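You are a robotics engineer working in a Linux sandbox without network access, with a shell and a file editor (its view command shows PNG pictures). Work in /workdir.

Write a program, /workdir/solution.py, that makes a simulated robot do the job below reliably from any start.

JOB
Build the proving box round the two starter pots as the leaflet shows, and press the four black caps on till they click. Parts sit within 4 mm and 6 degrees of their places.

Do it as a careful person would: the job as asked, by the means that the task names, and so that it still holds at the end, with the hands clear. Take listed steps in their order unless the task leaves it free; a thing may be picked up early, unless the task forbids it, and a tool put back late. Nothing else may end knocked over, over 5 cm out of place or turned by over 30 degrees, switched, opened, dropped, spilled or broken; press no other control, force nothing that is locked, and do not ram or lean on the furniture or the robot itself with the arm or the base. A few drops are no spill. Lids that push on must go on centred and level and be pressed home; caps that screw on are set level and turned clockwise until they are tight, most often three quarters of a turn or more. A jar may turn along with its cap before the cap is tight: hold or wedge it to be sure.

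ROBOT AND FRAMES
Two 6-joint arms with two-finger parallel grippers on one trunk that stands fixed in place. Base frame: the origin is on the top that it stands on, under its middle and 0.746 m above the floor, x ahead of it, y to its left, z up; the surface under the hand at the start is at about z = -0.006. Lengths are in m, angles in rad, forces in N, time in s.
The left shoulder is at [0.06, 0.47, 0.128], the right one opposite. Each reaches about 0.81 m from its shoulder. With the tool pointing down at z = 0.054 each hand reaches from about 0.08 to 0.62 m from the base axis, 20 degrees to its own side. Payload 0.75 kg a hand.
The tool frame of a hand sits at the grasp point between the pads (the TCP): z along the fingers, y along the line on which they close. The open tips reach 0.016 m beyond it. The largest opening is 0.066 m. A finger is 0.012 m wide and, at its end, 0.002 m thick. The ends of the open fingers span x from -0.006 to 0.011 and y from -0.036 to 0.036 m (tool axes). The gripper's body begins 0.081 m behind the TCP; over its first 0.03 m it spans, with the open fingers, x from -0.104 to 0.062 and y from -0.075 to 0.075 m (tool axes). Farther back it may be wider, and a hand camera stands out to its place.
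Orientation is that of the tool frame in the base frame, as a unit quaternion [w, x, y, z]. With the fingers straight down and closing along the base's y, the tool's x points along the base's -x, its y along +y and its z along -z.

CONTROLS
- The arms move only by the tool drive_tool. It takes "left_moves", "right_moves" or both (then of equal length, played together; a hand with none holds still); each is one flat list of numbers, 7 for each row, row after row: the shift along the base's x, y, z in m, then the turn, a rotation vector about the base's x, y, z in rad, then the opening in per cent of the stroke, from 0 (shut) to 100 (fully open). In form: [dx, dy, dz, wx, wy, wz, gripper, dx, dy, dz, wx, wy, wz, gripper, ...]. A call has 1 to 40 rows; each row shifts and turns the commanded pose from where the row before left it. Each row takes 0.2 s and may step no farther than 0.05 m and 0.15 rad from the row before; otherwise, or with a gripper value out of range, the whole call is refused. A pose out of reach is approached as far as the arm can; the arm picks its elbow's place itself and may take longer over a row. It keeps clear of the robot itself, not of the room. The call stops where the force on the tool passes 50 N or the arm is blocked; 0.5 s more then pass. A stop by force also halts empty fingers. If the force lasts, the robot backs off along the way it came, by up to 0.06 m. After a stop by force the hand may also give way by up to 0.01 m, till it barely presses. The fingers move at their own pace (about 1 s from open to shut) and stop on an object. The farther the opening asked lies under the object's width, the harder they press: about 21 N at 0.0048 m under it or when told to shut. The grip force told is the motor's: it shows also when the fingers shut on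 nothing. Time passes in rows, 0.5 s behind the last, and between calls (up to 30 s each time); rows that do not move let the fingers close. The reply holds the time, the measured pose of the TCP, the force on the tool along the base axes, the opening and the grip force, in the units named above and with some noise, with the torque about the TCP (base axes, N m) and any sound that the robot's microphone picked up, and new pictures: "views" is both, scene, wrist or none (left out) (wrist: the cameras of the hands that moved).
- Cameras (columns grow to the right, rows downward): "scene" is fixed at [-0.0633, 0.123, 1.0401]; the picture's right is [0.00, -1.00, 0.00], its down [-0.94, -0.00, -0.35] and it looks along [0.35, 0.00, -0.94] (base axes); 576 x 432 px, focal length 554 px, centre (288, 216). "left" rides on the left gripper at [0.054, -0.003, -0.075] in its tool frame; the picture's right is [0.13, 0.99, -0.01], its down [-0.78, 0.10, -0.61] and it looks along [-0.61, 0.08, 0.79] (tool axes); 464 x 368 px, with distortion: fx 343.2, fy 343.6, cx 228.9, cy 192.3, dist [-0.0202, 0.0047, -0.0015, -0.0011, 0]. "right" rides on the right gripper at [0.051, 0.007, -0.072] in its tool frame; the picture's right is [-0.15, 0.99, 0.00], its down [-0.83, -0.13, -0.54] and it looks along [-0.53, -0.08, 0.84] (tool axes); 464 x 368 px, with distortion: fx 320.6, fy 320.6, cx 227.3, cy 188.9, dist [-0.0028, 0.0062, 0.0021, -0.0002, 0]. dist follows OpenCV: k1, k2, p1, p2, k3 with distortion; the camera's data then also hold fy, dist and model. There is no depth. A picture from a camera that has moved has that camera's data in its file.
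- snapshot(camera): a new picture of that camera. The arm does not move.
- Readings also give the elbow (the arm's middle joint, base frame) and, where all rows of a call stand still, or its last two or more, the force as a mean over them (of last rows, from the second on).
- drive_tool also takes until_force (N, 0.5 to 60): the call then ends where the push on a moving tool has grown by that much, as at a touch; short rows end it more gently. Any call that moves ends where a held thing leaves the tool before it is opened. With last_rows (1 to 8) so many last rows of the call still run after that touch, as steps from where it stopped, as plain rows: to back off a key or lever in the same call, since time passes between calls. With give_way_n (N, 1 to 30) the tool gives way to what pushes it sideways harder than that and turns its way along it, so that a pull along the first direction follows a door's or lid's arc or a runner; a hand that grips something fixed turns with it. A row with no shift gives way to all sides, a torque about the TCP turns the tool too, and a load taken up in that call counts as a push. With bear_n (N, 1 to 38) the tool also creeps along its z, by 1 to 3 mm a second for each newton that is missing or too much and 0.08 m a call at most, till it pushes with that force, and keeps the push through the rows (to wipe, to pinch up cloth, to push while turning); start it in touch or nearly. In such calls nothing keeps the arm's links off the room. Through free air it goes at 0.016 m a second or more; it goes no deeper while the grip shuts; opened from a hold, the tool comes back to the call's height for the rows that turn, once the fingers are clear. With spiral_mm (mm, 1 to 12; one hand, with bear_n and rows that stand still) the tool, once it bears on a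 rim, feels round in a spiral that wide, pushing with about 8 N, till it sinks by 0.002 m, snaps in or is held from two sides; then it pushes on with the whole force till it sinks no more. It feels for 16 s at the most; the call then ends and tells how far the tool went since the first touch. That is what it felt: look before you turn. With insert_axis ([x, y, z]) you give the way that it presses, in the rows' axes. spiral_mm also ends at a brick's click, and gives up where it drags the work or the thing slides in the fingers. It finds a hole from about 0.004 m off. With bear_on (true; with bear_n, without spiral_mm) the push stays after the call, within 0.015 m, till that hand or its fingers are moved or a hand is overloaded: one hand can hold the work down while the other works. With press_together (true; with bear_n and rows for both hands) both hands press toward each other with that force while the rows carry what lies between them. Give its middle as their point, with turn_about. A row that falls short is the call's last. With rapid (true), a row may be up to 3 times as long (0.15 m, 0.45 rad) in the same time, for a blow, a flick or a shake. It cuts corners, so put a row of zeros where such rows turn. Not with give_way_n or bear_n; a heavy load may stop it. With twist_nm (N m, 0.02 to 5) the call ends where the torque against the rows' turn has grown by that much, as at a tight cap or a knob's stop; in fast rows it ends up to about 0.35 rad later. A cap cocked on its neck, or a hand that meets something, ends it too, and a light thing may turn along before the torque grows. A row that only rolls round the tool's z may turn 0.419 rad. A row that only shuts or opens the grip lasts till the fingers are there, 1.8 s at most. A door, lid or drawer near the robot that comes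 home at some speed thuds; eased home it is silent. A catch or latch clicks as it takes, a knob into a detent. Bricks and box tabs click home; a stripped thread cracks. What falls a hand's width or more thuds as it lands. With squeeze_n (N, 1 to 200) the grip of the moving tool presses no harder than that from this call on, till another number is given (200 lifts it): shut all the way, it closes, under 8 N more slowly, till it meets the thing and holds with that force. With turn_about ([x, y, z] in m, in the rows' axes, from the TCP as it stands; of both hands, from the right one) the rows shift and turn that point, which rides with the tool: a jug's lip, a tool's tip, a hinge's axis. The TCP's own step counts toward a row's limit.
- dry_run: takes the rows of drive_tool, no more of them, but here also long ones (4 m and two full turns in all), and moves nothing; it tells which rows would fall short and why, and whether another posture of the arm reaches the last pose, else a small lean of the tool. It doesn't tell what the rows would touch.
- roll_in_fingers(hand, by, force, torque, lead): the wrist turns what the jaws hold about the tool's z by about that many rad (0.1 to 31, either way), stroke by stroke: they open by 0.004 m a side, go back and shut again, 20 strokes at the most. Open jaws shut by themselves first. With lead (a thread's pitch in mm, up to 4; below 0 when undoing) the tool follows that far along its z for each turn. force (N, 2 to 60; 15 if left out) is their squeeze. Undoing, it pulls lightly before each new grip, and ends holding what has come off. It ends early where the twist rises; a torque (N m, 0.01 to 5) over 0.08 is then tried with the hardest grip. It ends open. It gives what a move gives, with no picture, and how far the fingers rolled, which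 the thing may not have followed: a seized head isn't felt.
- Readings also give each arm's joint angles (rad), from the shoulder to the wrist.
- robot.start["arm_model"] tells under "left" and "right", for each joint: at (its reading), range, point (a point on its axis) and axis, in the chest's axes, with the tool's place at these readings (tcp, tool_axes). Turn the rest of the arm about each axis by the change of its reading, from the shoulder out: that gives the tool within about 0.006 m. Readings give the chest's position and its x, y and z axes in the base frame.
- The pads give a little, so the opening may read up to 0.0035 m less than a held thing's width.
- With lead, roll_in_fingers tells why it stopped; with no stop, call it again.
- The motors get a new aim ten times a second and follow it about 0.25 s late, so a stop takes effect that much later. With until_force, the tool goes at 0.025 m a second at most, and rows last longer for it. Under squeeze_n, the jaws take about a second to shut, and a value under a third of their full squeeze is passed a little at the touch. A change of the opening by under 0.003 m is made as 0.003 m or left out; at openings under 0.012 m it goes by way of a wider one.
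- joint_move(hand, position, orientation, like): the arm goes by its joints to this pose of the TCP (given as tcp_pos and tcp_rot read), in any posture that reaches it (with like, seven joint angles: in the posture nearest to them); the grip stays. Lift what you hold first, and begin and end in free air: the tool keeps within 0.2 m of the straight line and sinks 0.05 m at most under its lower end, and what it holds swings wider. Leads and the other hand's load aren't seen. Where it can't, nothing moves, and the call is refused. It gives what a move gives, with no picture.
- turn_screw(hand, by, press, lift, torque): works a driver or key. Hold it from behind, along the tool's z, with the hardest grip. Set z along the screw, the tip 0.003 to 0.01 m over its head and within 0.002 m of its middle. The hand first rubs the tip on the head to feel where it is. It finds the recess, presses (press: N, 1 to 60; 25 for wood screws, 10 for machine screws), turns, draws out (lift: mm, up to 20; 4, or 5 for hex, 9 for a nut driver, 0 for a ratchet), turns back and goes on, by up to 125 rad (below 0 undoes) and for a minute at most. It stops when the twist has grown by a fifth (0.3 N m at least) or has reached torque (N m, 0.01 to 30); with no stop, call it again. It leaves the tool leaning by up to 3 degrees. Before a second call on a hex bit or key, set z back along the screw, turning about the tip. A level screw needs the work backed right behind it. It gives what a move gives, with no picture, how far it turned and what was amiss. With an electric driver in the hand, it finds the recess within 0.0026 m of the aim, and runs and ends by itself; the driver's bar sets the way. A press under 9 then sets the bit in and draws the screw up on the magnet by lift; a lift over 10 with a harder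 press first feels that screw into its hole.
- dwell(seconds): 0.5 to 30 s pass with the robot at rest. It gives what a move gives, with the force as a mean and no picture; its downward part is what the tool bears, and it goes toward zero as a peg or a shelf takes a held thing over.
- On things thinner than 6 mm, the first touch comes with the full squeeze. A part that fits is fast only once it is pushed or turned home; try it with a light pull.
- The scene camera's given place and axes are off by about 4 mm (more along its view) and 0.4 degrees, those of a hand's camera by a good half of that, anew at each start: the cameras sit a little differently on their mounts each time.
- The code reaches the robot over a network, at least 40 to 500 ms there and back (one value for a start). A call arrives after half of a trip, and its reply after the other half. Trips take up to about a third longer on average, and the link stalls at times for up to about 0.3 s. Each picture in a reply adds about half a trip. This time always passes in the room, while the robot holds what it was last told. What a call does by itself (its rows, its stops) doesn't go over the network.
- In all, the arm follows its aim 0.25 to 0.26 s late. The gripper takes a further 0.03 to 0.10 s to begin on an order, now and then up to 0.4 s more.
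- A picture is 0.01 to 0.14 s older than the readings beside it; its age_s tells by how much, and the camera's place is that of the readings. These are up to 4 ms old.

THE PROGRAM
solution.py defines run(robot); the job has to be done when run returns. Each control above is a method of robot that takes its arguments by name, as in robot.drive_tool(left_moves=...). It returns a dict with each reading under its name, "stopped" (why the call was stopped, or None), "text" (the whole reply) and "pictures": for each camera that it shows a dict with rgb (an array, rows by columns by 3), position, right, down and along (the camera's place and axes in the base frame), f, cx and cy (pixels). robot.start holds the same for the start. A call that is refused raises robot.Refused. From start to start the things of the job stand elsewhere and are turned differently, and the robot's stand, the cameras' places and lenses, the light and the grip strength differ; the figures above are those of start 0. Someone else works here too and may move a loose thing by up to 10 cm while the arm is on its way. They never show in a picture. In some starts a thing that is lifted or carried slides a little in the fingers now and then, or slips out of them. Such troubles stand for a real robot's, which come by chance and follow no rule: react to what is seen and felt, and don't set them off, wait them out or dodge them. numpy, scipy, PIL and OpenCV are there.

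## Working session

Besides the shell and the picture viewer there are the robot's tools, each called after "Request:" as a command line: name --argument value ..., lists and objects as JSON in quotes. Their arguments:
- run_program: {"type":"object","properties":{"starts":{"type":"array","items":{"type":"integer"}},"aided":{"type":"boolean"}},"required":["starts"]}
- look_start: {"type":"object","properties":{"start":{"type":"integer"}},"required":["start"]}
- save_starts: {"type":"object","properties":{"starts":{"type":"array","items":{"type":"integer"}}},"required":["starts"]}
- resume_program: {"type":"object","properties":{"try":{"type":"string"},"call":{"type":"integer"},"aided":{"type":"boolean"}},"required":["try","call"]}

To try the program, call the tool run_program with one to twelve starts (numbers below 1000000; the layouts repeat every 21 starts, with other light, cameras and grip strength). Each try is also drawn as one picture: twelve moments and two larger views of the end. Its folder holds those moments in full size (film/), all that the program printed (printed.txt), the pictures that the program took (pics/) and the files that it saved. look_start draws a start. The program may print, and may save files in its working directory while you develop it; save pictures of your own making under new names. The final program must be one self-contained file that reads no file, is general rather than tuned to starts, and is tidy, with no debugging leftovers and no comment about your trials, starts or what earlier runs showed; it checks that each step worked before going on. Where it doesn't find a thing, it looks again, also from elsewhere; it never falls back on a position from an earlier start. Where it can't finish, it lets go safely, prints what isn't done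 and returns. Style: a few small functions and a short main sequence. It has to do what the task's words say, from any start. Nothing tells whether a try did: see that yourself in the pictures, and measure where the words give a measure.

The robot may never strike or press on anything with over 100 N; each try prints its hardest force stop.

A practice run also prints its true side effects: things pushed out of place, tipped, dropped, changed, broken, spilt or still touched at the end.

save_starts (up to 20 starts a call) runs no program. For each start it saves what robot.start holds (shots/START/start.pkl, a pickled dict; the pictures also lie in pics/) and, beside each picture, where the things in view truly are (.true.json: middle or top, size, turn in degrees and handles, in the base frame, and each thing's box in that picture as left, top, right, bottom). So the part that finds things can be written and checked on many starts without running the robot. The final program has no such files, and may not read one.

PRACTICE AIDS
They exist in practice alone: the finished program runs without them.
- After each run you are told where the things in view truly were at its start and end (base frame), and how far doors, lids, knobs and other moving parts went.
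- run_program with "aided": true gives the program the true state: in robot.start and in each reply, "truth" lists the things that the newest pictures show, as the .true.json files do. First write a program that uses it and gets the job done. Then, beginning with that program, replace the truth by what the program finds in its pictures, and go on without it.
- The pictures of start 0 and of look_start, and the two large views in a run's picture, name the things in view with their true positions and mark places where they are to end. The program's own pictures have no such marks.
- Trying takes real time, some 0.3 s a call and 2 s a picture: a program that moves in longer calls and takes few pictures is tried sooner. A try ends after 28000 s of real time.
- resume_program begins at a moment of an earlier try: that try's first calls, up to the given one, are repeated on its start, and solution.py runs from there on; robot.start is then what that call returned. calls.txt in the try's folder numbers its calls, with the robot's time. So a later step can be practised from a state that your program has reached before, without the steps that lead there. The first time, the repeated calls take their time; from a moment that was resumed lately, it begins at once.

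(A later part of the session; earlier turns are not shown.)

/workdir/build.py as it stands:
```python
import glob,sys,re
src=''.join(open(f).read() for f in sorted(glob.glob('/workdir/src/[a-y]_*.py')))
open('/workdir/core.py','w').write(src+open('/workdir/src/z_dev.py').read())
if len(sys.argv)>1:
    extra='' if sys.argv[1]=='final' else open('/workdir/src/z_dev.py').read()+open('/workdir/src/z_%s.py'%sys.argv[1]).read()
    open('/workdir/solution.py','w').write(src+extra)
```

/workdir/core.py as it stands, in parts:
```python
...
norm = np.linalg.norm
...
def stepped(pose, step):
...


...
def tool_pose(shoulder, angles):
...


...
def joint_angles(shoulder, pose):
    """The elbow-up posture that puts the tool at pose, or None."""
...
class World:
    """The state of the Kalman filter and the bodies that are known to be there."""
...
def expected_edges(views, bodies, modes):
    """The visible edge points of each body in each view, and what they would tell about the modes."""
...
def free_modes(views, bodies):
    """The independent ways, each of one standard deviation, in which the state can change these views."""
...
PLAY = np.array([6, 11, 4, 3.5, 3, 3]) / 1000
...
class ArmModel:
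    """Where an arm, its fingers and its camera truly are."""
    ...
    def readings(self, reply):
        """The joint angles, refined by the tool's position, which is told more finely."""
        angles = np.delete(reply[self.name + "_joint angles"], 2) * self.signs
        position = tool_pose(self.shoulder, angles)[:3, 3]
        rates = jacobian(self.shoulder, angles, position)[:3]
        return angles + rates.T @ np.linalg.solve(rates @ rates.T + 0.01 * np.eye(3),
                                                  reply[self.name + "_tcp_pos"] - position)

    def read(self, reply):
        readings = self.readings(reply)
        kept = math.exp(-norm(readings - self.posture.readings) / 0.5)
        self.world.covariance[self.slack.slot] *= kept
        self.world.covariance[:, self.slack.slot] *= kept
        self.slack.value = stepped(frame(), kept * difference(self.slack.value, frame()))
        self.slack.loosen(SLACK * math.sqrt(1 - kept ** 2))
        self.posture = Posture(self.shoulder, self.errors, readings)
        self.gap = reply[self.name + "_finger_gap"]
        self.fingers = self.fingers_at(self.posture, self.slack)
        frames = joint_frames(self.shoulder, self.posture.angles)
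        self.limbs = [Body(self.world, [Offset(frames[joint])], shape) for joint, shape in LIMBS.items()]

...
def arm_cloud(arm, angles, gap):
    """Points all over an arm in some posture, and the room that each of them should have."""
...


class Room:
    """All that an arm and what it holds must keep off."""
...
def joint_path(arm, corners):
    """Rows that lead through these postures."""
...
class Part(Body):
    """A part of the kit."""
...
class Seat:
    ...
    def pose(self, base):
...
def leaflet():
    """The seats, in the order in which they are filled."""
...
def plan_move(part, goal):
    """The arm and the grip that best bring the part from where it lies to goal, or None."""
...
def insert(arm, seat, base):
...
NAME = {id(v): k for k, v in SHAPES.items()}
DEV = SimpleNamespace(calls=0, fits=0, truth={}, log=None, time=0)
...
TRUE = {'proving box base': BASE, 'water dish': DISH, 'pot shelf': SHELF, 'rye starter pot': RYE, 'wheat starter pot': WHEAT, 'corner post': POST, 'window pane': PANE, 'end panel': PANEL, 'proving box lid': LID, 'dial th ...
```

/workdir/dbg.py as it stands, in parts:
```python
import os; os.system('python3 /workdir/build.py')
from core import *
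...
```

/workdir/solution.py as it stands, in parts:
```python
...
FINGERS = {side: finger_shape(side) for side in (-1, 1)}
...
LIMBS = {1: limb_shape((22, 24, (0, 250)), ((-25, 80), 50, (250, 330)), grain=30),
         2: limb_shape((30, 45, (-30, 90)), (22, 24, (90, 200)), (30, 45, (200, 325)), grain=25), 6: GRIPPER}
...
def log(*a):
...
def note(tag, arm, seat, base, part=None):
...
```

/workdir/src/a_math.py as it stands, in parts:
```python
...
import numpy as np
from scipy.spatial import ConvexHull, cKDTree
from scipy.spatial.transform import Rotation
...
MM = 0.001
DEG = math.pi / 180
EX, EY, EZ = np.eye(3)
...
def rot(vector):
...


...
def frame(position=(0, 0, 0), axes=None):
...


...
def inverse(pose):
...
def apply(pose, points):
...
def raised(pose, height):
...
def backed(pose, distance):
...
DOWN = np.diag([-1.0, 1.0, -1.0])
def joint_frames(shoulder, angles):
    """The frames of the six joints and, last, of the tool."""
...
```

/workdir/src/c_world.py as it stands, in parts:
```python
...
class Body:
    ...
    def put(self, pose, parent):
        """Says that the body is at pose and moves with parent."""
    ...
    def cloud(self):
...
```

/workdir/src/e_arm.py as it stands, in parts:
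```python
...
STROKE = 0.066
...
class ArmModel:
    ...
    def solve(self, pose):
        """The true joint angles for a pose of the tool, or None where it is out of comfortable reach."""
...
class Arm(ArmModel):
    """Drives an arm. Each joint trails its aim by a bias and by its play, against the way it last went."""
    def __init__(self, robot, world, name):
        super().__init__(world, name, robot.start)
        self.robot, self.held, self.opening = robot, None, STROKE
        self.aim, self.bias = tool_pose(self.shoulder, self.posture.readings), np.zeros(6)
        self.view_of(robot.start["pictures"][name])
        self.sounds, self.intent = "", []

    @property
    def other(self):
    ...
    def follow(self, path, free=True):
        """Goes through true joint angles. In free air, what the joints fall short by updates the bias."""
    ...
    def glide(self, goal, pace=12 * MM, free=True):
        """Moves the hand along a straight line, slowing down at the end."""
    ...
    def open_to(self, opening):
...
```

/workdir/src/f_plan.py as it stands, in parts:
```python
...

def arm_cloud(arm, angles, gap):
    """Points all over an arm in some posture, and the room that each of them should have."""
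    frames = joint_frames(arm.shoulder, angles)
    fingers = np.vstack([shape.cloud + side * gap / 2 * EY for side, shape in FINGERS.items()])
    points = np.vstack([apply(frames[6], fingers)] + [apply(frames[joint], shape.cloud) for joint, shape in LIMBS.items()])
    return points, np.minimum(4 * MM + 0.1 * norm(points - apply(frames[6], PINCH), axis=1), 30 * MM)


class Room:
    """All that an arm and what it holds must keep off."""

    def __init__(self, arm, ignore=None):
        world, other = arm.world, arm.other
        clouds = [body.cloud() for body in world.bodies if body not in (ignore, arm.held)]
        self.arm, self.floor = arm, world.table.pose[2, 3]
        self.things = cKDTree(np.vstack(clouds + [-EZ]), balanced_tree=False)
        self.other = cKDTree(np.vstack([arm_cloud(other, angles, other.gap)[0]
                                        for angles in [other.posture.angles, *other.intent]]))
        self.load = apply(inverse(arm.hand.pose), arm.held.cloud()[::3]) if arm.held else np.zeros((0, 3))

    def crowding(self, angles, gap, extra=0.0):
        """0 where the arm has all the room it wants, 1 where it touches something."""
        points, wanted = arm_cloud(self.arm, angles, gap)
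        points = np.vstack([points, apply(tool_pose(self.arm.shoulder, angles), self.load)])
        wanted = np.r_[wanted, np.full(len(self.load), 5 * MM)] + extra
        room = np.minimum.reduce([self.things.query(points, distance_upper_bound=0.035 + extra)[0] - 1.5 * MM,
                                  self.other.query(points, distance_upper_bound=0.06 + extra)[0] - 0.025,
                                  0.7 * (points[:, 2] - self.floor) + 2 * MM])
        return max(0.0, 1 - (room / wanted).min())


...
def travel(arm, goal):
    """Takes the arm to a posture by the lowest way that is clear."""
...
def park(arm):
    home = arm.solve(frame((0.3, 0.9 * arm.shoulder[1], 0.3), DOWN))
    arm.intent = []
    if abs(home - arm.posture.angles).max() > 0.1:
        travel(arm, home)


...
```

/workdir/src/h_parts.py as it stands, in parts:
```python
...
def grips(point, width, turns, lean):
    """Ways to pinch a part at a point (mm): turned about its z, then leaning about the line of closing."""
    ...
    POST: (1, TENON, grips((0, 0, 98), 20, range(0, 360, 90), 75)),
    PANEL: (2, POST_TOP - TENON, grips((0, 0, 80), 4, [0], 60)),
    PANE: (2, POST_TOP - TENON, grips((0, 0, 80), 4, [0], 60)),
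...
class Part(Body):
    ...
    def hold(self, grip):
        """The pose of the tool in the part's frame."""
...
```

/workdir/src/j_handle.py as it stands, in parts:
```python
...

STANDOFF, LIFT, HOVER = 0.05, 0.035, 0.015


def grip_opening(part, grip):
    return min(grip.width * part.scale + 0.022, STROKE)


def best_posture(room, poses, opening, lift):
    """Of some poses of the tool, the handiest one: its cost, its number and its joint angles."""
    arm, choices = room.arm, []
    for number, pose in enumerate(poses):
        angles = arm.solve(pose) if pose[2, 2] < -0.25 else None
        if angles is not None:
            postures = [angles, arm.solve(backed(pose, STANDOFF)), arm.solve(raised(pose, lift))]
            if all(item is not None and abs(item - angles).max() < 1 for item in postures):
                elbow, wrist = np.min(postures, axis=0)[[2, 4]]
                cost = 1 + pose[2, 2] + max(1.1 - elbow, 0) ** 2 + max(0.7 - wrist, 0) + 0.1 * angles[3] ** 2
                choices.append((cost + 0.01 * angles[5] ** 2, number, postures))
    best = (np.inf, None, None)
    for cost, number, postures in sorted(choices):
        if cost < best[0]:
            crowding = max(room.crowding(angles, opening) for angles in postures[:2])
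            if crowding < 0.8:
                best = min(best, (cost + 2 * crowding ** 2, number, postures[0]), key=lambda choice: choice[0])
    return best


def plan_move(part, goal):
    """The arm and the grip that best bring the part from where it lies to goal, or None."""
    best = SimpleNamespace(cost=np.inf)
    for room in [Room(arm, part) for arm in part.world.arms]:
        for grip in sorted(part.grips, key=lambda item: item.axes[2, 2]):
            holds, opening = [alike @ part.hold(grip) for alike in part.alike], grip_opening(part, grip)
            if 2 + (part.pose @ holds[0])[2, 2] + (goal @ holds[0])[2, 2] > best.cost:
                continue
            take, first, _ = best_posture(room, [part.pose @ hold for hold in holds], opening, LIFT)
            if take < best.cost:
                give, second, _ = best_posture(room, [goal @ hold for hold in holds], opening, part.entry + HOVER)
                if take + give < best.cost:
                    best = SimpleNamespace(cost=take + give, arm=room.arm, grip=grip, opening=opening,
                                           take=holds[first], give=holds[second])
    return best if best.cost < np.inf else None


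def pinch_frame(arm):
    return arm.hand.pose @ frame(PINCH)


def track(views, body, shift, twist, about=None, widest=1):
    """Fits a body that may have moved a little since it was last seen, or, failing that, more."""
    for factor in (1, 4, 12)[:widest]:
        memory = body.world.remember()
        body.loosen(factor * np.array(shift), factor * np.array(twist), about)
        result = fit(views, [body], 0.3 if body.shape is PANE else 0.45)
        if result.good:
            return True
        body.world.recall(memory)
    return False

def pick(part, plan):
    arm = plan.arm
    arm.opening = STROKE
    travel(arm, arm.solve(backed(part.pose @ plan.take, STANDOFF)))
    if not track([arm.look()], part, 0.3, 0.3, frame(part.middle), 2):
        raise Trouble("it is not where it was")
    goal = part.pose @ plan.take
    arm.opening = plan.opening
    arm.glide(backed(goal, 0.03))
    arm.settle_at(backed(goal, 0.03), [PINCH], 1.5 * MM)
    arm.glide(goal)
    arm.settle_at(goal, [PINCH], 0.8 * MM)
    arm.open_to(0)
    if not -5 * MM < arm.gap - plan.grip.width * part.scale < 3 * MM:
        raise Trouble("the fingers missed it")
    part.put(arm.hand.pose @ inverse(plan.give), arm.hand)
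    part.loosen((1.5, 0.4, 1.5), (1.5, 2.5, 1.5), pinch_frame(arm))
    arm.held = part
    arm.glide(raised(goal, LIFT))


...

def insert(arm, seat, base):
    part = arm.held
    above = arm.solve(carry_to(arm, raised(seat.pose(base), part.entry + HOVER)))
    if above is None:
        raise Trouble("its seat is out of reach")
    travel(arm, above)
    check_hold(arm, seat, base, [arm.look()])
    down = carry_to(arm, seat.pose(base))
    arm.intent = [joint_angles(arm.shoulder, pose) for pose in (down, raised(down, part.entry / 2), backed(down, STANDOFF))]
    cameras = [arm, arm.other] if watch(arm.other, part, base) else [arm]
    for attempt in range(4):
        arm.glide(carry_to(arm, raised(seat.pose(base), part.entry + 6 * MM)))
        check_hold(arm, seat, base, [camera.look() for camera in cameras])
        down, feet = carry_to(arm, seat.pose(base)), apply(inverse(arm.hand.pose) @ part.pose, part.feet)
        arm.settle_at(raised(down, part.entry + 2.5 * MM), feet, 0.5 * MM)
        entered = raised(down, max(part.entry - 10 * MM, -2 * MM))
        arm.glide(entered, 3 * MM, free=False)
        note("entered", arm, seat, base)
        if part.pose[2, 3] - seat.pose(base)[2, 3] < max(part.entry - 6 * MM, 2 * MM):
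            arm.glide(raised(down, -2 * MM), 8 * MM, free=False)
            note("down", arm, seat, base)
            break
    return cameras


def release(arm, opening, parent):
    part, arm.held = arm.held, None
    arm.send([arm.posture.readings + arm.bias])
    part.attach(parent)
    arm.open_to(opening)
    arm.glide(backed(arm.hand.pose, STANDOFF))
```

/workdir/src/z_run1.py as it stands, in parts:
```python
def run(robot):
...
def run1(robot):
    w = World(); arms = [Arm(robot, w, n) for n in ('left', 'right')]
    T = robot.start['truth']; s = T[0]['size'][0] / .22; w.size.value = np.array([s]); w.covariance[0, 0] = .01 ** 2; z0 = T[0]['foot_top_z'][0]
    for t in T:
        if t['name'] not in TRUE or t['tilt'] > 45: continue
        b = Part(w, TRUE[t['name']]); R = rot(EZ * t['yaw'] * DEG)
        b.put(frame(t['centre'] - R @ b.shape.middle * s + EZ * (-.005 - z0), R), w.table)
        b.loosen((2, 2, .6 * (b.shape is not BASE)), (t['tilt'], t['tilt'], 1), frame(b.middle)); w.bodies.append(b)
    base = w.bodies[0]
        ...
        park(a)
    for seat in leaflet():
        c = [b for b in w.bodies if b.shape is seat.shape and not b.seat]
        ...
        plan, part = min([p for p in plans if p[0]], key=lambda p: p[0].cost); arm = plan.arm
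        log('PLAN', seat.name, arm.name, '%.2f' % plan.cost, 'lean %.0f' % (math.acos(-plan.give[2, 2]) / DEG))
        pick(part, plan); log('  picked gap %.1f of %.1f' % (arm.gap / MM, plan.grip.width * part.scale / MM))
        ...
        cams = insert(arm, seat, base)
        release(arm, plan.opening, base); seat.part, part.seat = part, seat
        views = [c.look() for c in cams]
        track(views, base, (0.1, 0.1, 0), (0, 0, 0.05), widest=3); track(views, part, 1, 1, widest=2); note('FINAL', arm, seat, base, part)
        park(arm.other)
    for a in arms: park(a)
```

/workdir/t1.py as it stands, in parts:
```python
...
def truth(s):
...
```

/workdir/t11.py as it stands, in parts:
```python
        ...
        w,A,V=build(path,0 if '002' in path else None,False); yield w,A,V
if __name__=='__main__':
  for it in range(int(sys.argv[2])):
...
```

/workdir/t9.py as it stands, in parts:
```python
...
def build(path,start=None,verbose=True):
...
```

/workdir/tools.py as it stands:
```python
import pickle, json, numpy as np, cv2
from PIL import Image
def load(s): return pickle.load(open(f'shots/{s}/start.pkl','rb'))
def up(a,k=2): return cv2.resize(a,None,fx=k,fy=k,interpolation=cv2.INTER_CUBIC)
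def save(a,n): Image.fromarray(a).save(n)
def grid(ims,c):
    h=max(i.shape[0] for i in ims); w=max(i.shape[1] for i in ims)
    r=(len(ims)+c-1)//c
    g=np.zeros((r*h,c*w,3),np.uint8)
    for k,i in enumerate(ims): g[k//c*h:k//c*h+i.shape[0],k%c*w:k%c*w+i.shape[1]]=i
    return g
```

```bash
cd /workdir && cat > fake.py <<'E'
from dbg import *
import core,t1
class Fake:
    Refused=RuntimeError
    def __init__(s,n):
        s.start=load(n); s.start['truth']=t1.truth(n); s.r=dict(s.start); s.r['stopped']=None; s.q={}; s.aim={}; s.sh={}; s.sg={}; s.rows=0
        for a in('left','right'):
            m=ArmModel(World(),a,s.start); s.q[a]=m.posture.readings; s.sh[a]=m.shoulder; s.sg[a]=m.signs; s.aim[a]=tool_pose(m.shoulder,s.q[a])
    def snapshot(s,camera): return dict(s.r,text='')
    def drive_tool(s,**kw):
        for a in('left','right'):
            for row in np.reshape(kw.get(a+'_moves',[]),(-1,7)):
                assert norm(row[:3])<=.05 and norm(row[3:6])<=.15
                s.aim[a]=stepped(s.aim[a],row[:6]); q=joint_angles(s.sh[a],s.aim[a]); assert abs(q-s.q[a]).max()<.7,(q,s.q[a]); s.q[a]=np.clip(s.q[a],q-PLAY,q+PLAY)
                s.r[a+'_finger_gap']=row[6]*.00066 or s.width; s.rows+=1; s.r['time']+=.2
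            s.r[a+'_joint angles']=np.insert(s.q[a]*s.sg[a],2,0); s.r[a+'_tcp_pos']=tool_pose(s.sh[a],s.q[a])[:3,3]
        return dict(s.r,text='',pictures={})
def ffit(views,bodies,*a,**k):
    w=bodies[0].world; modes=free_modes(views,bodies); P=np.eye(modes.shape[1]); n=0
    for _,e in expected_edges(views,bodies,modes): P+=e.rates.T*e.precision@e.rates; n+=e.weight.sum()
    w.covariance-=modes@(np.eye(len(P))-np.linalg.inv(P))@modes.T
    return SimpleNamespace(good=n>4,support=1,amount=n,surprise=0)
core._fit=ffit; DEV.dump=False
_pick=core.pick
def pick(part,plan): F.width=plan.grip.width*part.scale; return _pick(part,plan)
core.pick=pick
if __name__=='__main__':
    for n in map(int,sys.argv[1:]):
        F=Fake(n); os.makedirs('/tmp/f',exist_ok=True); os.chdir('/tmp/f'); DEV.calls=0; core.run(F); os.chdir('/workdir')
        L=open('/tmp/f/dev.txt').read().split('\n'); print(n,'|'.join(l.split('PLAN')[1].replace('lean ','').replace('left ','L').replace('right ','R') for l in L if 'PLAN' in l),L[-2][:25])
E
time python3 fake.py 0
```

```text
Traceback (most recent call last):
  File "/workdir/fake.py", line 29, in <module>
    F=Fake(n); os.makedirs('/tmp/f',exist_ok=True); os.chdir('/tmp/f'); DEV.calls=0; core.run(F); os.chdir('/workdir')
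                                                                                     ^^^^^^^^
AttributeError: module 'core' has no attribute 'run'

real	0m0.517s
user	0m0.462s
sys	0m0.044s
```

```bash
cd /workdir && sed -i "s#^core.pick=pick#core.pick=pick; exec(compile(open('src/z_run1.py').read(),'/workdir/src/z_run1.py','exec'),core.__dict__)#" fake.py && time python3 fake.py 0 7 13
```

```text
Traceback (most recent call last):
  File "/workdir/src/z_run1.py", line 3, in run
    try: run1(robot)
         ~~~~^^^^^^^
  File "/workdir/src/z_run1.py", line 28, in run1
    cams = insert(arm, seat, base)
  File "/workdir/core.py", line 1222, in insert
    travel(arm, above)
    ~~~~~~^^^^^^^^^^^^
  File "/workdir/core.py", line 982, in travel
    raise Trouble(f"no clear way for the {arm.name} arm")
core.Trouble: no clear way for the right arm

0  water dish L0.83 0| pot shelf L0.00 0| rye pot L0.00 0| wheat pot L0.00 0| post 1 L0.04 8| post 2 L0.18 15| post 3 R3.60 68 
Traceback (most recent call last):
  File "/workdir/src/z_run1.py", line 3, in run
    try: run1(robot)
         ~~~~^^^^^^^
  File "/workdir/src/z_run1.py", line 24, in run1
    plan, part = min([p for p in plans if p[0]], key=lambda p: p[0].cost); arm = plan.arm
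                 ~~~^^^^^^^^^^^^^^^^^^^^^^^^^^^^^^^^^^^^^^^^^^^^^^^^^^^^^
ValueError: min() iterable argument is empty

7  water dish L1.57 30| pot shelf L0.45 30| rye pot L0.29 23| wheat pot L1.09 45 
Traceback (most recent call last):
  File "/workdir/src/z_run1.py", line 3, in run
    try: run1(robot)
         ~~~~^^^^^^^
  File "/workdir/src/z_run1.py", line 14, in run1
    for a in arms: fit([a.view], a.fingers); a.glide(raised(a.hand.pose, .3 - a.hand.pose[2, 3]), .03)
                                             ~~~~~~~^^^^^^^^^^^^^^^^^^^^^^^^^^^^^^^^^^^^^^^^^^^^^^^^^^
  File "/workdir/core.py", line 879, in glide
    raise Trouble("out of reach")
core.Trouble: out of reach

13  
real	0m13.103s
user	0m12.958s
sys	0m0.132s
```

```bash
cd /workdir && cat > t13.py <<'E'
from fake import *
from scipy.optimize import linear_sum_assignment
def setup(n):
    F=Fake(n); w=World(); arms=[Arm(F,w,a) for a in('left','right')]
    for a in arms: a.follow(joint_path(a,[a.posture.angles,a.solve(frame((0.3, 0.9 * a.shoulder[1], 0.3), DOWN))]))
    T=F.start['truth']; s=T[0]['size'][0]/.22; w.size.value=np.array([s]); z0=T[0]['foot_top_z'][0]
    for t in T:
        if t['name'] not in TRUE or t['tilt']>45: continue
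        b=Part(w,TRUE[t['name']]); R=rot(EZ*t['yaw']*DEG); b.put(frame(t['centre']-R@b.shape.middle*s+EZ*(-.005-z0),R),w.table); w.bodies.append(b)
    return w,w.bodies[0]
if __name__=='__main__':
  for n in (map(int,sys.argv[1:]) if sys.argv[1:] else t1.S):
    w,base=setup(n); o=[]; t0=time.time()
    for sh,seats in itertools.groupby(leaflet(),lambda s:s.shape):
        seats=list(seats); c=[b for b in w.bodies if b.shape is sh]
        if not c: continue
        P=[[plan_move(b,s.pose(base)) for b in c] for s in seats]; C=np.array([[p.cost**2 if p else 99 for p in r] for r in P]); o.append(NAME[id(sh)][:5].lower())
        for i,j in zip(*linear_sum_assignment(C)):
            p=plan_move(c[j],seats[i].pose(base)); o.append('%s%d/%.1f'%(p.arm.name[0].upper(),round(math.acos(-p.give[2,2])/DEG),p.cost) if p else 'XXX')
            c[j].put(seats[i].pose(base),base); seats[i].part=c[j]
    print(n,base.pose[:2,3].round(2).tolist(),*o,'%.0fs'%(time.time()-t0))
E
time python3 t13.py
```

```text
0 [0.35, 0.16] dish L0/0.8 shelf L0/0.0 rye L0/0.0 wheat L0/0.0 post L15/0.2 R23/0.2 R30/0.4 L8/0.1 panel L15/1.1 L38/1.8 pane XXX L38/1.6 lid L0/0.0 cap L0/0.4 4s
1 [0.34, 0.17] dish L0/0.8 shelf L0/0.0 rye L0/0.0 wheat L0/0.0 post L8/0.0 R23/0.3 R30/0.5 L23/0.3 panel L15/1.2 L45/2.0 pane L38/1.5 XXX lid L0/0.0 cap L0/0.4 5s
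2 [0.34, -0.09] dish L23/1.5 shelf L23/0.2 rye R15/0.1 wheat R23/0.2 post R8/0.0 R0/0.0 R0/0.0 R15/0.2 panel R23/1.2 R23/0.8 pane R15/0.1 R0/0.0 lid L30/0.4 cap R0/0.3 5s
3 [0.33, 0.17] dish XXX shelf L0/0.0 rye L0/0.0 wheat L0/0.0 post L15/0.2 R23/0.2 R30/0.4 L8/0.1 panel XXX L23/1.2 pane L30/0.8 XXX lid L0/0.0 cap L8/0.5 5s
4 [0.34, 0.18] dish L0/0.8 shelf L0/0.0 rye L0/0.0 wheat L0/0.0 post L8/0.0 R23/0.3 R38/0.6 L23/0.3 panel L15/1.1 L45/2.1 pane L38/2.6 L30/1.4 lid L0/0.0 cap L8/0.4 L0/0.4 6s
5 [0.35, 0.18] dish L0/0.8 shelf L0/0.0 rye L0/0.0 wheat L0/0.0 post L8/0.0 R23/0.3 R38/0.6 L23/0.2 panel L15/1.2 L38/1.8 pane XXX L30/1.6 lid L0/0.0 cap L8/0.5 5s
6 [0.35, -0.02] dish L0/1.5 shelf L8/0.1 rye L8/0.0 wheat L15/0.2 post R15/0.1 R0/0.0 R0/0.0 R30/0.5 panel XXX R23/1.1 pane R23/0.3 R8/0.1 lid L15/0.1 cap R8/0.5 5s
7 [0.34, -0.13] dish L30/1.6 shelf L30/0.4 rye R8/0.0 wheat R15/0.1 post R0/0.0 R0/0.0 R0/0.0 R8/0.1 panel R8/1.2 R23/1.1 pane R8/0.1 R0/0.0 lid L30/0.8 cap R8/0.5 6s
8 [0.33, -0.1] dish XXX shelf L23/0.3 rye R8/0.0 wheat R15/0.1 post R0/0.0 R0/0.0 R0/0.0 R15/0.1 panel R8/1.3 R23/1.1 pane R8/0.1 R0/0.0 lid L30/0.4 cap R8/0.6 5s
9 [0.34, 0.2] dish L8/1.0 shelf L0/0.0 rye L0/0.0 wheat L0/0.0 post L30/0.6 R23/0.4 L15/0.1 L0/0.0 panel L15/1.1 L38/1.4 pane L38/1.1 L23/0.8 lid L0/0.0 cap L0/0.4 4s
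10 [0.34, 0.07] dish L0/0.9 shelf L0/0.0 wheat L8/0.0 post L30/0.7 R8/0.0 R8/0.1 L30/0.5 panel L30/1.8 R23/0.9 pane R30/0.8 R30/0.6 lid L0/0.0 cap L8/0.3 R8/0.4 6s
11 [0.34, 0.14] dish L8/1.3 shelf L0/0.0 rye L0/0.0 wheat L0/0.0 post L15/0.1 R15/0.2 R30/0.4 L23/0.4 panel XXX L30/1.2 pane L38/1.7 R38/1.6 lid L0/0.0 cap L8/0.5 5s
12 [0.3, -0.09] dish R45/2.2 shelf L15/0.2 rye R8/0.0 wheat R15/0.1 post R0/0.0 R0/0.0 R0/0.0 R15/0.1 panel R15/1.3 R23/1.1 pane R8/0.1 R0/0.0 lid L23/0.3 cap R8/0.5 5s
13 [0.35, -0.13] dish L30/1.5 shelf L30/0.5 rye R8/0.0 wheat R15/0.1 post R0/0.0 R0/0.0 R0/0.0 R8/0.1 panel R15/1.2 R23/1.1 pane R8/0.1 R0/0.0 lid XXX cap R0/0.5 5s
14 [0.35, 0.13] dish L0/0.8 shelf L0/0.0 rye L0/0.0 wheat L0/0.0 post L23/0.3 R15/0.1 R23/0.3 L8/0.1 panel L23/1.4 R60/2.9 pane XXX R38/1.2 lid L0/0.0 cap L0/0.4 5s
15 [0.34, 0.12] dish L0/1.2 shelf L0/0.0 rye L0/0.0 wheat L0/0.0 post L15/0.1 R15/0.1 R15/0.2 L23/0.3 panel XXX L30/1.2 pane R38/1.7 R38/1.6 lid L0/0.0 cap L8/0.5 5s
16 [0.3, 0.11] dish XXX shelf L0/0.0 rye L0/0.0 wheat L0/0.0 post L15/0.1 R8/0.1 R15/0.1 L23/0.3 panel L15/1.5 R38/2.0 pane R30/0.9 R30/1.0 lid L0/0.0 cap L8/0.5 5s
18 [0.34, -0.0] dish L0/1.3 shelf L8/0.0 rye L8/0.0 wheat L15/0.1 post R23/0.2 R0/0.0 R8/0.0 R30/0.6 panel XXX R23/1.1 pane R23/0.4 R8/0.1 lid L15/0.1 cap R8/0.5 6s
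19 [0.34, 0.02] dish L0/1.3 shelf L8/0.0 rye L0/0.0 wheat L15/0.1 post R30/0.3 R0/0.0 R8/0.1 R38/0.6 panel XXX R23/1.1 pane R23/0.4 R15/0.2 lid L8/0.1 cap R8/0.5 7s
real	1m39.292s
user	1m38.966s
sys	0m0.085s
```

```bash
cd /workdir && python3 - <<'E'
s=open('src/h_parts.py').read()
s=s.replace("grips((0, 0, 80), 4, [0], 60)","grips((0, 0, 87), 4, [0], 60)")
open('src/h_parts.py','w').write(s)
s=open('src/j_handle.py').read()
s=s.replace("[goal @ hold for hold in holds], opening,","[goal @ hold for hold in holds], grip.width * part.scale + RELEASE,")
s=s.replace("STANDOFF, LIFT, HOVER = 0.05, 0.035, 0.015","STANDOFF, LIFT, HOVER, RELEASE = 0.05, 0.035, 0.015, 0.007").replace("part.scale + 0.022","part.scale + 0.016")
s=s.replace("def release(arm, opening, parent)","def release(arm, parent)").replace("arm.open_to(opening)\n    arm.glide(backed(arm","arm.open_to(arm.gap + RELEASE + 2 * MM)\n    arm.glide(backed(arm")
open('src/j_handle.py','w').write(s)
s=open('src/z_run1.py').read()
s=s.replace("release(arm, plan.opening, base)","release(arm, base)")
open('src/z_run1.py','w').write(s)
E
cat >> src/z_dev.py <<'E'
def why(room, angles, gap, ignore=None, extra=0):
    a = room.arm; p, wd = arm_cloud(a, angles, gap); T = tool_pose(a.shoulder, angles)
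    p = np.vstack([p, apply(T, room.load)]); wd = np.r_[wd, np.full(len(room.load), .005)] + extra
    d = np.array([room.things.query(p)[0] - .0015, room.other.query(p)[0] - .025, .7 * (p[:, 2] - room.floor) + .002]) / wd
    k, i = np.unravel_index(d.argmin(), d.shape)
    who = NAME.get(id(min([b for b in a.world.bodies if b not in (ignore, a.held)], key=lambda b: norm(b.cloud() - p[i], axis=1).min()).shape)) if k == 0 else ('', 'arm', 'floor')[k]
    return '%.2f %s %s' % (1 - d.min(), who, (apply(inverse(T), p[i]) / MM).round().astype(int).tolist())
E
cat > t14.py <<'E'
from t13 import *
for arg in sys.argv[1:]:
  n,nm=arg.split(':'); w,base=setup(int(n))
  for sh,seats in itertools.groupby(leaflet(),lambda s:s.shape):
    seats=list(seats); c=[b for b in w.bodies if b.shape is sh]
    if NAME[id(sh)]==nm:
        print(arg)
        for tag,T,lift,op,b in [('take',b.pose,LIFT,.016,b) for b in c]+[(s.name,s.pose(base),c[0].entry+HOVER,.007,c[0]) for s in seats]:
            for a in w.arms:
                room=Room(a,b); o=[]
                for g in b.grips:
                    for al in b.alike[:2]:
                        P=T@al@b.hold(g); q=[a.solve(p) for p in(P,backed(P,.05),raised(P,lift))]
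                        if all(x is not None for x in q):
                            y=max(why(room,x,min(g.width*b.scale+op,.066),b) for x in q[:2]); o.append('%d:%s'%(round(math.asin(g.axes[2,0])/DEG),y if float(y.split()[0])>.6 else y.split()[0]))
                print(' ',tag,T[:2,3].round(2).tolist(),a.name,*o)
        break
    for b,s in zip(c,seats): b.put(s.pose(base),base); s.part=b
E
python3 t14.py 3:DISH 0:PANE 11:PANEL 13:LID | cut -c1-420
```

```text
3:DISH
  take [0.29, 0.54] left -60:0.40 -60:1.12 SHELF [17, -47, -21] -52:-1.77 -52:0.99 SHELF [9, -70, -45] -45:-2.21 -45:1.05 SHELF [11, -64, -34] -38:-2.18 -38:1.03 SHELF [23, -73, -45] -30:-2.13 -30:0.95 SHELF [21, -68, -38] -22:-2.09 -22:0.61 SHELF [21, -60, -38] -15:-2.06 -15:0.15 -7:-2.04 -7:-2.04 0:-2.04 0:-2.04 7:-2.04 7:-2.05 15:0.14 15:-2.07 22:0.61 RYE [-106, -24, -81] 22:-2.10 30:0.85 WHEAT [-106, 24, -92] 30:
  take [0.29, 0.54] right
  water dish [0.33, 0.17] left -60:1.07 BASE [64, 22, -69] -52:0.91 BASE [8, -28, 17] -52:0.99 BASE [8, -28, 17] -45:1.01 BASE [8, 28, 17] -45:0.94 BASE [8, -28, 17] -38:1.02 BASE [8, 28, 17] -38:0.97 BASE [8, -28, 17] -30:0.96 BASE [8, -28, 17] -30:1.04 BASE [8, -28, 17] -22:0.98 BASE [8, 28, 17] -22:0.96 BASE [8, -28, 17] -15:0.96 BASE [8, 28, 17] -15:0.89 BASE [8, 28, 17] -7:0.85 BASE [8, 28, 17] -7:0.89 BASE [8, 
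  water dish [0.33, 0.17] right -60:1.02 BASE [64, 22, -69] -52:0.99 BASE [8, -28, 17] -45:0.94 BASE [8, -28, 17] -38:0.97 BASE [8, -28, 17] 38:0.97 BASE [-2, 28, 17] 45:0.94 BASE [-2, 28, 17] 52:0.99 BASE [-2, 28, 17] 60:1.12 floor [-106, -4, -81]
0:PANE
  take [0.39, -0.08] left -60:0.94 POST [55, -22, -82] -52:0.92 POST [64, -22, -64] -45:0.29 -38:-0.77 30:0.97 POST [-106, 24, -81] 38:1.01 POST [-106, 24, -92] 45:1.05 POST [-106, 24, -93] 52:1.02 POST [-80, 24, -111] 60:1.04 POST [-95, 24, -111]
  take [0.39, -0.08] right -60:0.58 -52:0.31 -45:-2.10 -38:-2.09 -30:-2.07 -22:-2.04 -15:-2.00 -7:-1.86 -7:-1.95 0:-1.90 0:-1.89 7:-1.96 7:-1.83 15:-2.00 22:-2.04 30:-2.07 38:-2.09 45:-2.11 52:0.33 60:0.61 PANE [-32, 54, -66]
  take [0.46, -0.09] left -60:0.36 -52:0.09 52:0.18 60:0.39
  take [0.46, -0.09] right -60:0.83 PANE [32, 61, -66] -52:0.16 -45:-2.04 -38:-2.02 -30:-2.00 -22:-1.97 -15:-1.93 -7:-1.88 0:-1.84 0:-1.83 7:-1.89 15:-1.94 22:-1.98 30:-2.01 38:-2.03 45:-2.04 52:0.48 60:0.87 PANE [-32, -61, -66]
  back pane [0.4, 0.15] left -60:0.92 POST [32, 4, -68] -52:0.89 POST [64, 7, -64] -45:0.91 POST [64, 7, -64] -38:0.69 POST [64, 7, -64] -30:0.66 POST [64, 7, -64] -22:-2.06 -22:-1.87 -15:-2.04 -15:-1.92 -7:-2.02 -7:-1.95 0:-1.98 0:-1.99 7:-1.95 7:-2.02 15:-1.91 15:-2.05 22:-2.06 30:-2.07 38:-2.08 45:0.62 POST [-38, 4, -81] 52:0.89 POST [-32, -4, -66] 60:0.96 POST [-32, 11, -66]
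  back pane [0.4, 0.15] right -60:0.98 PANEL [50, 22, -64] 60:0.93 POST [-32, 11, -66]
  front pane [0.3, 0.17] left -60:0.96 PANEL [50, 22, -64] -52:0.96 PANEL [50, 22, -64] -45:0.80 POST [64, 7, -64] -38:0.73 POST [64, 7, -64] -30:0.66 POST [64, 7, -64] -30:0.66 POST [64, 7, -64] -22:-2.13 -22:-2.01 -15:-2.16 -15:-2.05 -7:-2.16 -7:-2.09 0:-2.13 0:-2.13 7:-2.09 7:-2.17 15:-2.04 15:-2.15 22:-2.00 22:-2.13 30:-1.96 30:-2.12 38:-2.11 45:0.62 POST [-38, 4, -81] 52:0.85 POST [-32, -4, -66] 60:0.93 POST [-3
  front pane [0.3, 0.17] right -60:0.92 POST [32, 4, -68] -52:0.89 POST [64, 7, -64] -45:0.91 POST [64, 7, -64] 45:0.62 POST [-38, 4, -81] 52:0.89 POST [-32, -4, -66] 60:0.96 POST [-32, 11, -66]
11:PANEL
  take [0.36, -0.06] left -60:1.06 POST [32, 32, -68] -52:0.90 POST [64, 22, -105] -45:0.90 POST [64, 22, -105] -38:0.61 POST [64, 22, -105] -30:-1.01 -22:-1.86 -15:-1.80 15:0.42 22:0.88 POST [-95, -24, -81] 30:0.94 POST [-95, -24, -81] 38:1.03 POST [-94, -20, -81] 45:1.03 WHEAT [-95, 24, -96] 52:1.01 WHEAT [-80, 24, -125] 60:1.05 WHEAT [-94, -4, -81]
  take [0.36, -0.06] right -60:0.66 PANEL [56, -5, -105] -52:0.59 -45:0.56 -38:-2.08 -30:-2.06 -22:-2.03 -15:-1.99 -7:-1.86 -7:-1.95 0:-1.91 0:-1.90 7:-1.96 7:-1.84 15:-2.00 22:-2.03 30:0.15 38:0.85 PANEL [-106, -4, -81] 45:0.88 PANEL [-106, -4, -92] 52:0.88 PANEL [-106, -4, -81] 60:0.88 PANEL [-106, -4, -93]
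  take [0.36, -0.18] left -60:0.86 PANE [32, 61, -66] -52:0.78 PANEL [64, -7, -82] 52:0.95 PANEL [-106, 4, -110] 60:0.99 PANEL [-106, 4, -110]
  take [0.36, -0.18] right -60:-2.14 -52:-2.16 -45:-2.16 -38:-1.84 -38:-2.16 -30:-1.89 -30:-2.17 -22:-1.94 -22:-2.15 -15:-1.98 -15:-2.13 -7:-2.03 -7:-2.10 0:-2.07 0:-2.06 7:-2.10 7:-2.02 15:-2.13 15:-1.97 22:-2.16 22:-1.93 30:-2.17 30:0.08 38:-2.16 38:0.78 PANEL [-106, 8, -81] 45:-2.17 52:-2.16 60:-1.74
  left end panel [0.34, 0.23] left -60:0.94 POST [18, -10, -32] -52:0.61 POST [18, 10, -32] -45:0.33 -38:0.12 -30:-2.08 -30:-1.95 -22:-2.10 -22:-2.00 -15:-2.13 -15:-2.05 -7:-2.17 -7:-2.10 0:-2.13 0:-2.14 7:-2.09 7:-2.16 15:-2.04 15:-2.12 22:-1.99 22:-2.09 30:0.02 30:0.02 38:0.36 45:0.65 POST [-18, 10, -29] 52:1.00 POST [-18, 10, -29] 60:1.04 POST [-10, 10, -26]
  left end panel [0.34, 0.23] right
  right end panel [0.34, 0.06] left -60:0.94 POST [18, 10, -32] -52:0.61 POST [18, 10, -32] -45:0.33 -38:0.12 -30:-2.03 -22:-2.01 -15:-1.99 -7:-1.96 -7:-1.89 0:-1.92 0:-1.93 7:-1.88 7:-1.97 15:-1.99 22:-2.02 30:0.02 38:0.36 45:0.65 POST [-18, -10, -29] 52:1.00 POST [-18, -10, -29] 60:1.04 POST [-10, -10, -26]
  right end panel [0.34, 0.06] right -60:0.94 POST [18, 10, -32] -52:0.61 POST [18, 10, -32] 52:1.00 POST [-18, -10, -29] 60:1.04 POST [-10, -10, -26]
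13:LID
  take [0.4, 0.17] left -30:-1.80 -22:-1.83 -15:-1.87 -7:-1.92 0:-1.96 7:-2.00 15:-2.03 22:-2.06 30:-2.07 38:-2.07 45:0.15 52:0.85 floor [-106, -24, -81] 60:1.53 floor [-106, -4, -81] -60:0.03 -52:-2.06 -45:-2.07 -38:-2.08 -30:-2.07 -22:-2.05 -15:-2.03 -7:-1.99 0:-1.96 7:-1.91 15:-1.86 22:-1.49 30:-1.11
  take [0.4, 0.17] right
  lid [0.35, -0.13] left -60:0.78 POST [64, -22, -64] -52:0.20 -45:-1.95 -38:-1.90 38:-1.91 45:-1.95 52:-1.98 60:0.48
  lid [0.35, -0.13] right -30:-1.86 -22:-1.94 -15:-1.97 -7:-2.00 0:-2.04 7:-2.08 15:-2.11 22:-2.13 30:-2.15 38:-2.16 45:-2.16 52:-2.15 60:0.47 -60:0.78 POST [64, 22, -64] -52:0.19 -45:-2.16 -38:-2.16 -30:-2.15 -22:-2.13 -15:-2.10 -7:-2.07 0:-2.03 7:-2.00 15:-1.96 22:-1.93 30:-1.89
```

```bash
cd /workdir
python3 - <<'E'
s=open('src/f_plan.py').read()
a=s.index('def arm_cloud'); b=s.index('class Room')
s=s[:a]+'''def arm_cloud(arm, angles, gap):
    """Points all over an arm in some posture, and the room that each of them should have."""
    frames = joint_frames(arm.shoulder, angles)
    fingers = np.vstack([shape.cloud + side * gap / 2 * EY for side, shape in FINGERS.items()])
    limbs = np.vstack([apply(frames[joint], shape.cloud) for joint, shape in LIMBS.items()])
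    wanted = np.r_[4 * MM - 0.1 * fingers[:, 2], np.minimum(0.11 * norm(limbs - frames[6][:3, 3], axis=1), 30 * MM)]
    return np.vstack([apply(frames[6], fingers), limbs]), wanted


'''+s[b:]
s=s.replace("[0] - 1.5 * MM,","[0] - MM,")
open('src/f_plan.py','w').write(s)
s=open('src/a_math.py').read()
s=s.replace("from scipy.spatial import ConvexHull","from scipy.optimize import linear_sum_assignment\nfrom scipy.spatial import ConvexHull")
open('src/a_math.py','w').write(s)
s=open('src/j_handle.py').read()
a=s.index('def plan_move'); b=s.index('def pinch_frame')
s=s[:a]+'''def plan_move(part, goal):
    """The arm and the grip that best bring the part from where it lies to goal, or None.

    A part that slides deep into its seat may be let go a little early, to keep the hand off the box.
    """
    best = SimpleNamespace(cost=np.inf)
    for room in [Room(arm, part) for arm in part.world.arms]:
        for grip in sorted(part.grips, key=lambda item: item.axes[2, 2]):
            holds, width = [alike @ part.hold(grip) for alike in part.alike], grip.width * part.scale
            if 2 + min((part.pose @ hold)[2, 2] for hold in holds) + (goal @ holds[0])[2, 2] > best.cost:
                continue
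            take, first = best_posture(room, [part.pose @ hold for hold in holds], min(width + SPARE, STROKE), LIFT)
            for early in np.arange(0, min(part.entry - 0.025, 0.03), 0.007) if part.entry > 0.03 else [0]:
                if take + 30 * early < best.cost:
                    poses = [raised(goal, early) @ hold for hold in holds]
                    give, second = best_posture(room, poses, width + RELEASE, part.entry + HOVER - early)
                    if take + give + 30 * early < best.cost:
                        best = SimpleNamespace(cost=take + give + 30 * early, part=part, arm=room.arm, width=width,
                                               take=holds[first], give=holds[second], early=early)
    return best if best.cost < np.inf else None


def next_move(seats, parts, base):
    """Shares out the parts among the seats, and gives the seat and the plan that are easiest now."""
    plans = [[plan_move(part, seat.pose(base)) for part in parts] for seat in seats]
    costs = np.array([[plan.cost if plan else 10 for plan in row] for row in plans])
    row, column = min(zip(*linear_sum_assignment(costs ** 2)), key=lambda pair: costs[pair])
    return seats[row], plans[row][column]


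'''+s[b:]
a=s.index('def grip_opening'); b=s.index('def best_posture')
s=s[:a]+s[b:]
s=s.replace("STANDOFF, LIFT, HOVER, RELEASE = 0.05, 0.035, 0.015, 0.007","STANDOFF, LIFT, HOVER, SPARE, RELEASE = 0.05, 0.035, 0.015, 0.016, 0.007")
s=s.replace(": its cost, its number and its joint angles.",": its cost and its number.").replace("best = (np.inf, None, None)","best = (np.inf, 0)").replace("best = min(best, (cost + 2 * crowding ** 2, number, postures[0]), key=lambda choice: choice[0])","best = min(best, (cost + 2 * crowding ** 2, number))")
s=s.replace("arm.opening = plan.opening","arm.opening = min(plan.width + SPARE, STROKE)").replace("plan.grip.width * part.scale","plan.width")
s=s.replace("def insert(arm, seat, base):","def insert(arm, seat, base, early):").replace("arm.glide(raised(down, -2 * MM), 8 * MM, free=False)","arm.glide(raised(down, early or -2 * MM), 8 * MM, free=False)")
open('src/j_handle.py','w').write(s)
s=open('src/z_run1.py').read()
a=s.index('    for seat in leaflet():'); b=s.index("        log('PLAN'")
s=s[:a]+'''    seats = leaflet()
    for first in seats:
        c = [b for b in w.bodies if b.shape is first.shape and not b.seat]
        if not c: continue
        seat, plan = next_move([x for x in seats if x.shape is first.shape and not x.part], c, base); arm, part = plan.arm, plan.part
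        park(arm.other)
'''+s[b:]
s=s.replace("plan.grip.width * part.scale","plan.width").replace("insert(arm, seat, base)","insert(arm, seat, base, plan.early)").replace("'lean %.0f' % (math.acos(-plan.give[2, 2]) / DEG))","'lean %.0f' % (math.asin(plan.give[2, 0]) / DEG), 'early %.0f' % (plan.early / MM))")
s=s.replace("note('FINAL', arm, seat, base, part)\n        park(arm.other)","note('FINAL', arm, seat, base, part)\n        arm.intent = []")
open('src/z_run1.py','w').write(s)
s=open('src/f_plan.py').read()
s=s.replace('''    def __init__(self, arm, ignore=None):
        world, other = arm.world, arm.other
''','''    def __init__(self, arm, ignore=None):
        world, other = arm.world, arm.other
        postures = [other.home] if ignore else [other.posture.angles, *other.intent]
''').replace('''cKDTree(np.vstack([arm_cloud(other, angles, other.gap)[0]
                                        for angles in [other.posture.angles, *other.intent]]))''','''cKDTree(np.vstack([arm_cloud(other, angles, other.gap)[0] for angles in postures]))''')
s=s.replace('''    home = arm.solve(frame((0.3, 0.9 * arm.shoulder[1], 0.3), DOWN))
    arm.intent = []
    if abs(home - arm.posture.angles).max() > 0.1:
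        travel(arm, home)''','''    arm.intent = []
    if abs(arm.home - arm.posture.angles).max() > 0.1:
        travel(arm, arm.home)''')
open('src/f_plan.py','w').write(s)
s=open('src/e_arm.py').read()
s=s.replace('''        self.sounds, self.intent = "", []
''','''        self.sounds, self.intent = "", []
        self.home = self.solve(frame((0.3, 0.95 * self.shoulder[1], 0.3), DOWN))
''')
open('src/e_arm.py','w').write(s)
s=open('fake.py').read().replace("plan.grip.width*part.scale","plan.width"); open('fake.py','w').write(s)
s=open('t13.py').read()
a=s.index("        P=[[plan"); b=s.index("    print(n,base")
s=s[:a]+'''        o.append(NAME[id(sh)][:5].lower())
        while c:
            seat,p=next_move([x for x in seats if not x.part],c,base); o.append('%s%d%s/%.1f'%(p.arm.name[0].upper(),round(math.asin(p.give[2,0])/DEG),'e%d'%(p.early/MM) if p.early else '',p.cost) if p else 'XXX')
            b=p.part if p else c[0]; c.remove(b); b.put(seat.pose(base),base); seat.part=b
'''+s[b:]
open('t13.py','w').write(s)
E
(python3 t13.py 0 1 3 4 5 6 8 & python3 t13.py 9 11 14 15 16 18 19; wait); python3 fake.py 0
```

```text
0 [0.35, 0.16] dish L0/0.0 shelf L0/0.0 rye L0/0.0 wheat L0/0.0 post L-7/0.1 L15/0.2 R22/0.2 R30/0.4 panel L-15/0.1 L38/1.0 pane L-38e14/1.2 R45e7/1.3 lid L0/0.0 cap L0/0.0 3s
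1 [0.34, 0.17] dish L0/0.0 shelf L0/0.0 rye L0/0.0 wheat L0/0.0 post L-7/0.0 R-22/0.2 L-22/0.3 R30/0.5 panel L-15/0.2 L-45/1.1 pane L-38e14/1.1 R45e7/1.2 lid L0/0.0 cap L0/0.0 3s
3 [0.33, 0.17] dish L0/0.1 shelf L0/0.0 rye L0/0.0 wheat L0/0.0 post L-7/0.1 L15/0.2 R-22/0.2 R30/0.4 panel L-15/0.1 L-38/0.7 pane L-30/0.5 L45e7/1.2 lid L0/0.0 cap L0/0.0 3s
4 [0.34, 0.18] dish L0/0.0 shelf L0/0.0 rye L0/0.0 wheat L0/0.0 post L-7/0.0 R-22/0.3 L-22/0.3 R-38/0.6 panel L-15/0.2 L-45/1.1 pane L-30e7/0.7 L-45e7/1.4 lid L0/0.0 cap L0/0.0 L-7/0.1 3s
5 [0.35, 0.18] dish L0/0.0 shelf L0/0.0 rye L0/0.0 wheat L0/0.0 post L-7/0.1 L-22/0.2 R22/0.3 L-30/0.5 panel L-15/0.1 L-45/0.9 pane L-30/0.7 L45e7/1.2 lid L0/0.0 cap L0/0.0 3s
6 [0.35, -0.02] dish L-7/0.2 shelf L-7/0.1 rye L-7/0.0 wheat L-15/0.2 post R0/0.0 R0/0.0 R-15/0.1 R30/0.4 panel R0/0.0 R38/0.9 pane R-7/0.1 R22/0.3 lid L-15/0.1 cap R0/0.0 3s
8 [0.33, -0.1] dish L15/1.2 shelf L22/0.3 rye R-7/0.0 wheat R-15/0.1 post R0/0.0 R0/0.0 R0/0.0 R-15/0.1 panel R0/0.0 R-15/0.1 pane R0/0.0 R-7/0.1 lid L30/0.4 cap R0/0.0 2s
9 [0.34, 0.2] dish L7/0.0 shelf L0/0.0 rye L0/0.0 wheat L0/0.0 post L0/0.0 L-15/0.1 R-30/0.4 L-30/0.4 panel L-15/0.1 L-38/0.7 pane L-22/0.5 L38/0.8 lid L0/0.0 cap L0/0.0 3s
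11 [0.34, 0.14] dish L7/0.2 shelf L0/0.0 rye L0/0.0 wheat L0/0.0 post L-15/0.1 R-15/0.2 L22/0.4 R30/0.4 panel L-22/0.3 L-52e7/1.4 pane L-38/0.8 R38/0.8 lid L0/0.0 cap L0/0.0 3s
14 [0.35, 0.13] dish L0/0.0 shelf L0/0.0 rye L0/0.0 wheat L0/0.0 post R-15/0.1 L7/0.1 R22/0.3 L22/0.3 panel L-22/0.3 L-52e7/1.5 pane R38/0.8 L-45e14/1.5 lid L0/0.0 cap L0/0.0 3s
15 [0.34, 0.12] dish L0/0.1 shelf L0/0.0 rye L0/0.0 wheat L0/0.0 post R-15/0.1 L-15/0.1 R15/0.2 L22/0.3 panel L-22/0.3 L-52e7/1.4 pane R-38/0.7 R45e7/1.2 lid L0/0.0 cap L0/0.0 3s
16 [0.3, 0.11] dish L30/1.0 shelf L0/0.0 rye L0/0.0 wheat L0/0.0 post R-7/0.1 L-15/0.1 R-15/0.1 L22/0.3 panel L-22/0.2 R38/0.8 pane R-30/0.5 R-38/0.6 lid L0/0.0 cap L0/0.0 3s
18 [0.34, -0.0] dish L0/0.2 shelf L-7/0.0 rye L-7/0.0 wheat L-15/0.1 post R0/0.0 R-7/0.0 R-22/0.2 R30/0.5 panel R-7/0.0 R-45/1.1 pane R-15/0.1 R22/0.4 lid L-15/0.1 cap R0/0.0 3s
19 [0.34, 0.02] dish L0/0.1 shelf L-7/0.0 rye L0/0.0 wheat L-15/0.1 post R0/0.0 R-7/0.0 R-30/0.3 R-38/0.6 panel R-7/0.1 XXX pane R-22/0.2 R-30/0.4 lid L-7/0.1 cap R0/0.0 3s
0  water dish L0.01 0 early 0| pot shelf L0.00 0 early 0| rye pot L0.00 0 early 0| wheat pot L0.00 0 early 0| post 4 L0.06 -7 early 0| post 1 L0.20 15 early 0| post 2 R0.25 22 early 0| post 3 R0.37 30 early 0| Lend panel L0.15 -15 early 0| Rend panel L0.93 38 early 0| back pane L1.09 -38 early 14| front pane R1.23 45 early 0| lid L0.03 0 early 0| cap 1 L0.00 0 early 0 [341 617s cpu13]   FINAL 
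```

```bash
cd /workdir && sed -i 's/a.glide(raised(a.hand.pose, .3 - a.hand.pose\[2, 3\]), .03)/a.follow(joint_path(a, [a.posture.angles, lifted(a, a.posture.angles, .3 - a.hand.pose[2, 3], 0)]))/' src/z_run1.py && python3 fake.py 13 2>&1 | tail -3 | cut -c1-300; python3 build.py run1
```

```text
AttributeError: 'NoneType' object has no attribute 'arm'

13  water dish L0.68 -30 early 0| pot shelf L0.46 -30 early 0| rye pot R0.02 -7 early 0| wheat pot R0.08 -15 early 0| post 1 R0.01 0 early 0| post 2 R0.01 0 early 0| post 3 R0.01 0 early 0| post 4 R0.07 -7 early 0| Rend panel R0.02 0 early 0| Lend panel R0.12 -7 early 0| front pane R0.03 0 early 0| 
```

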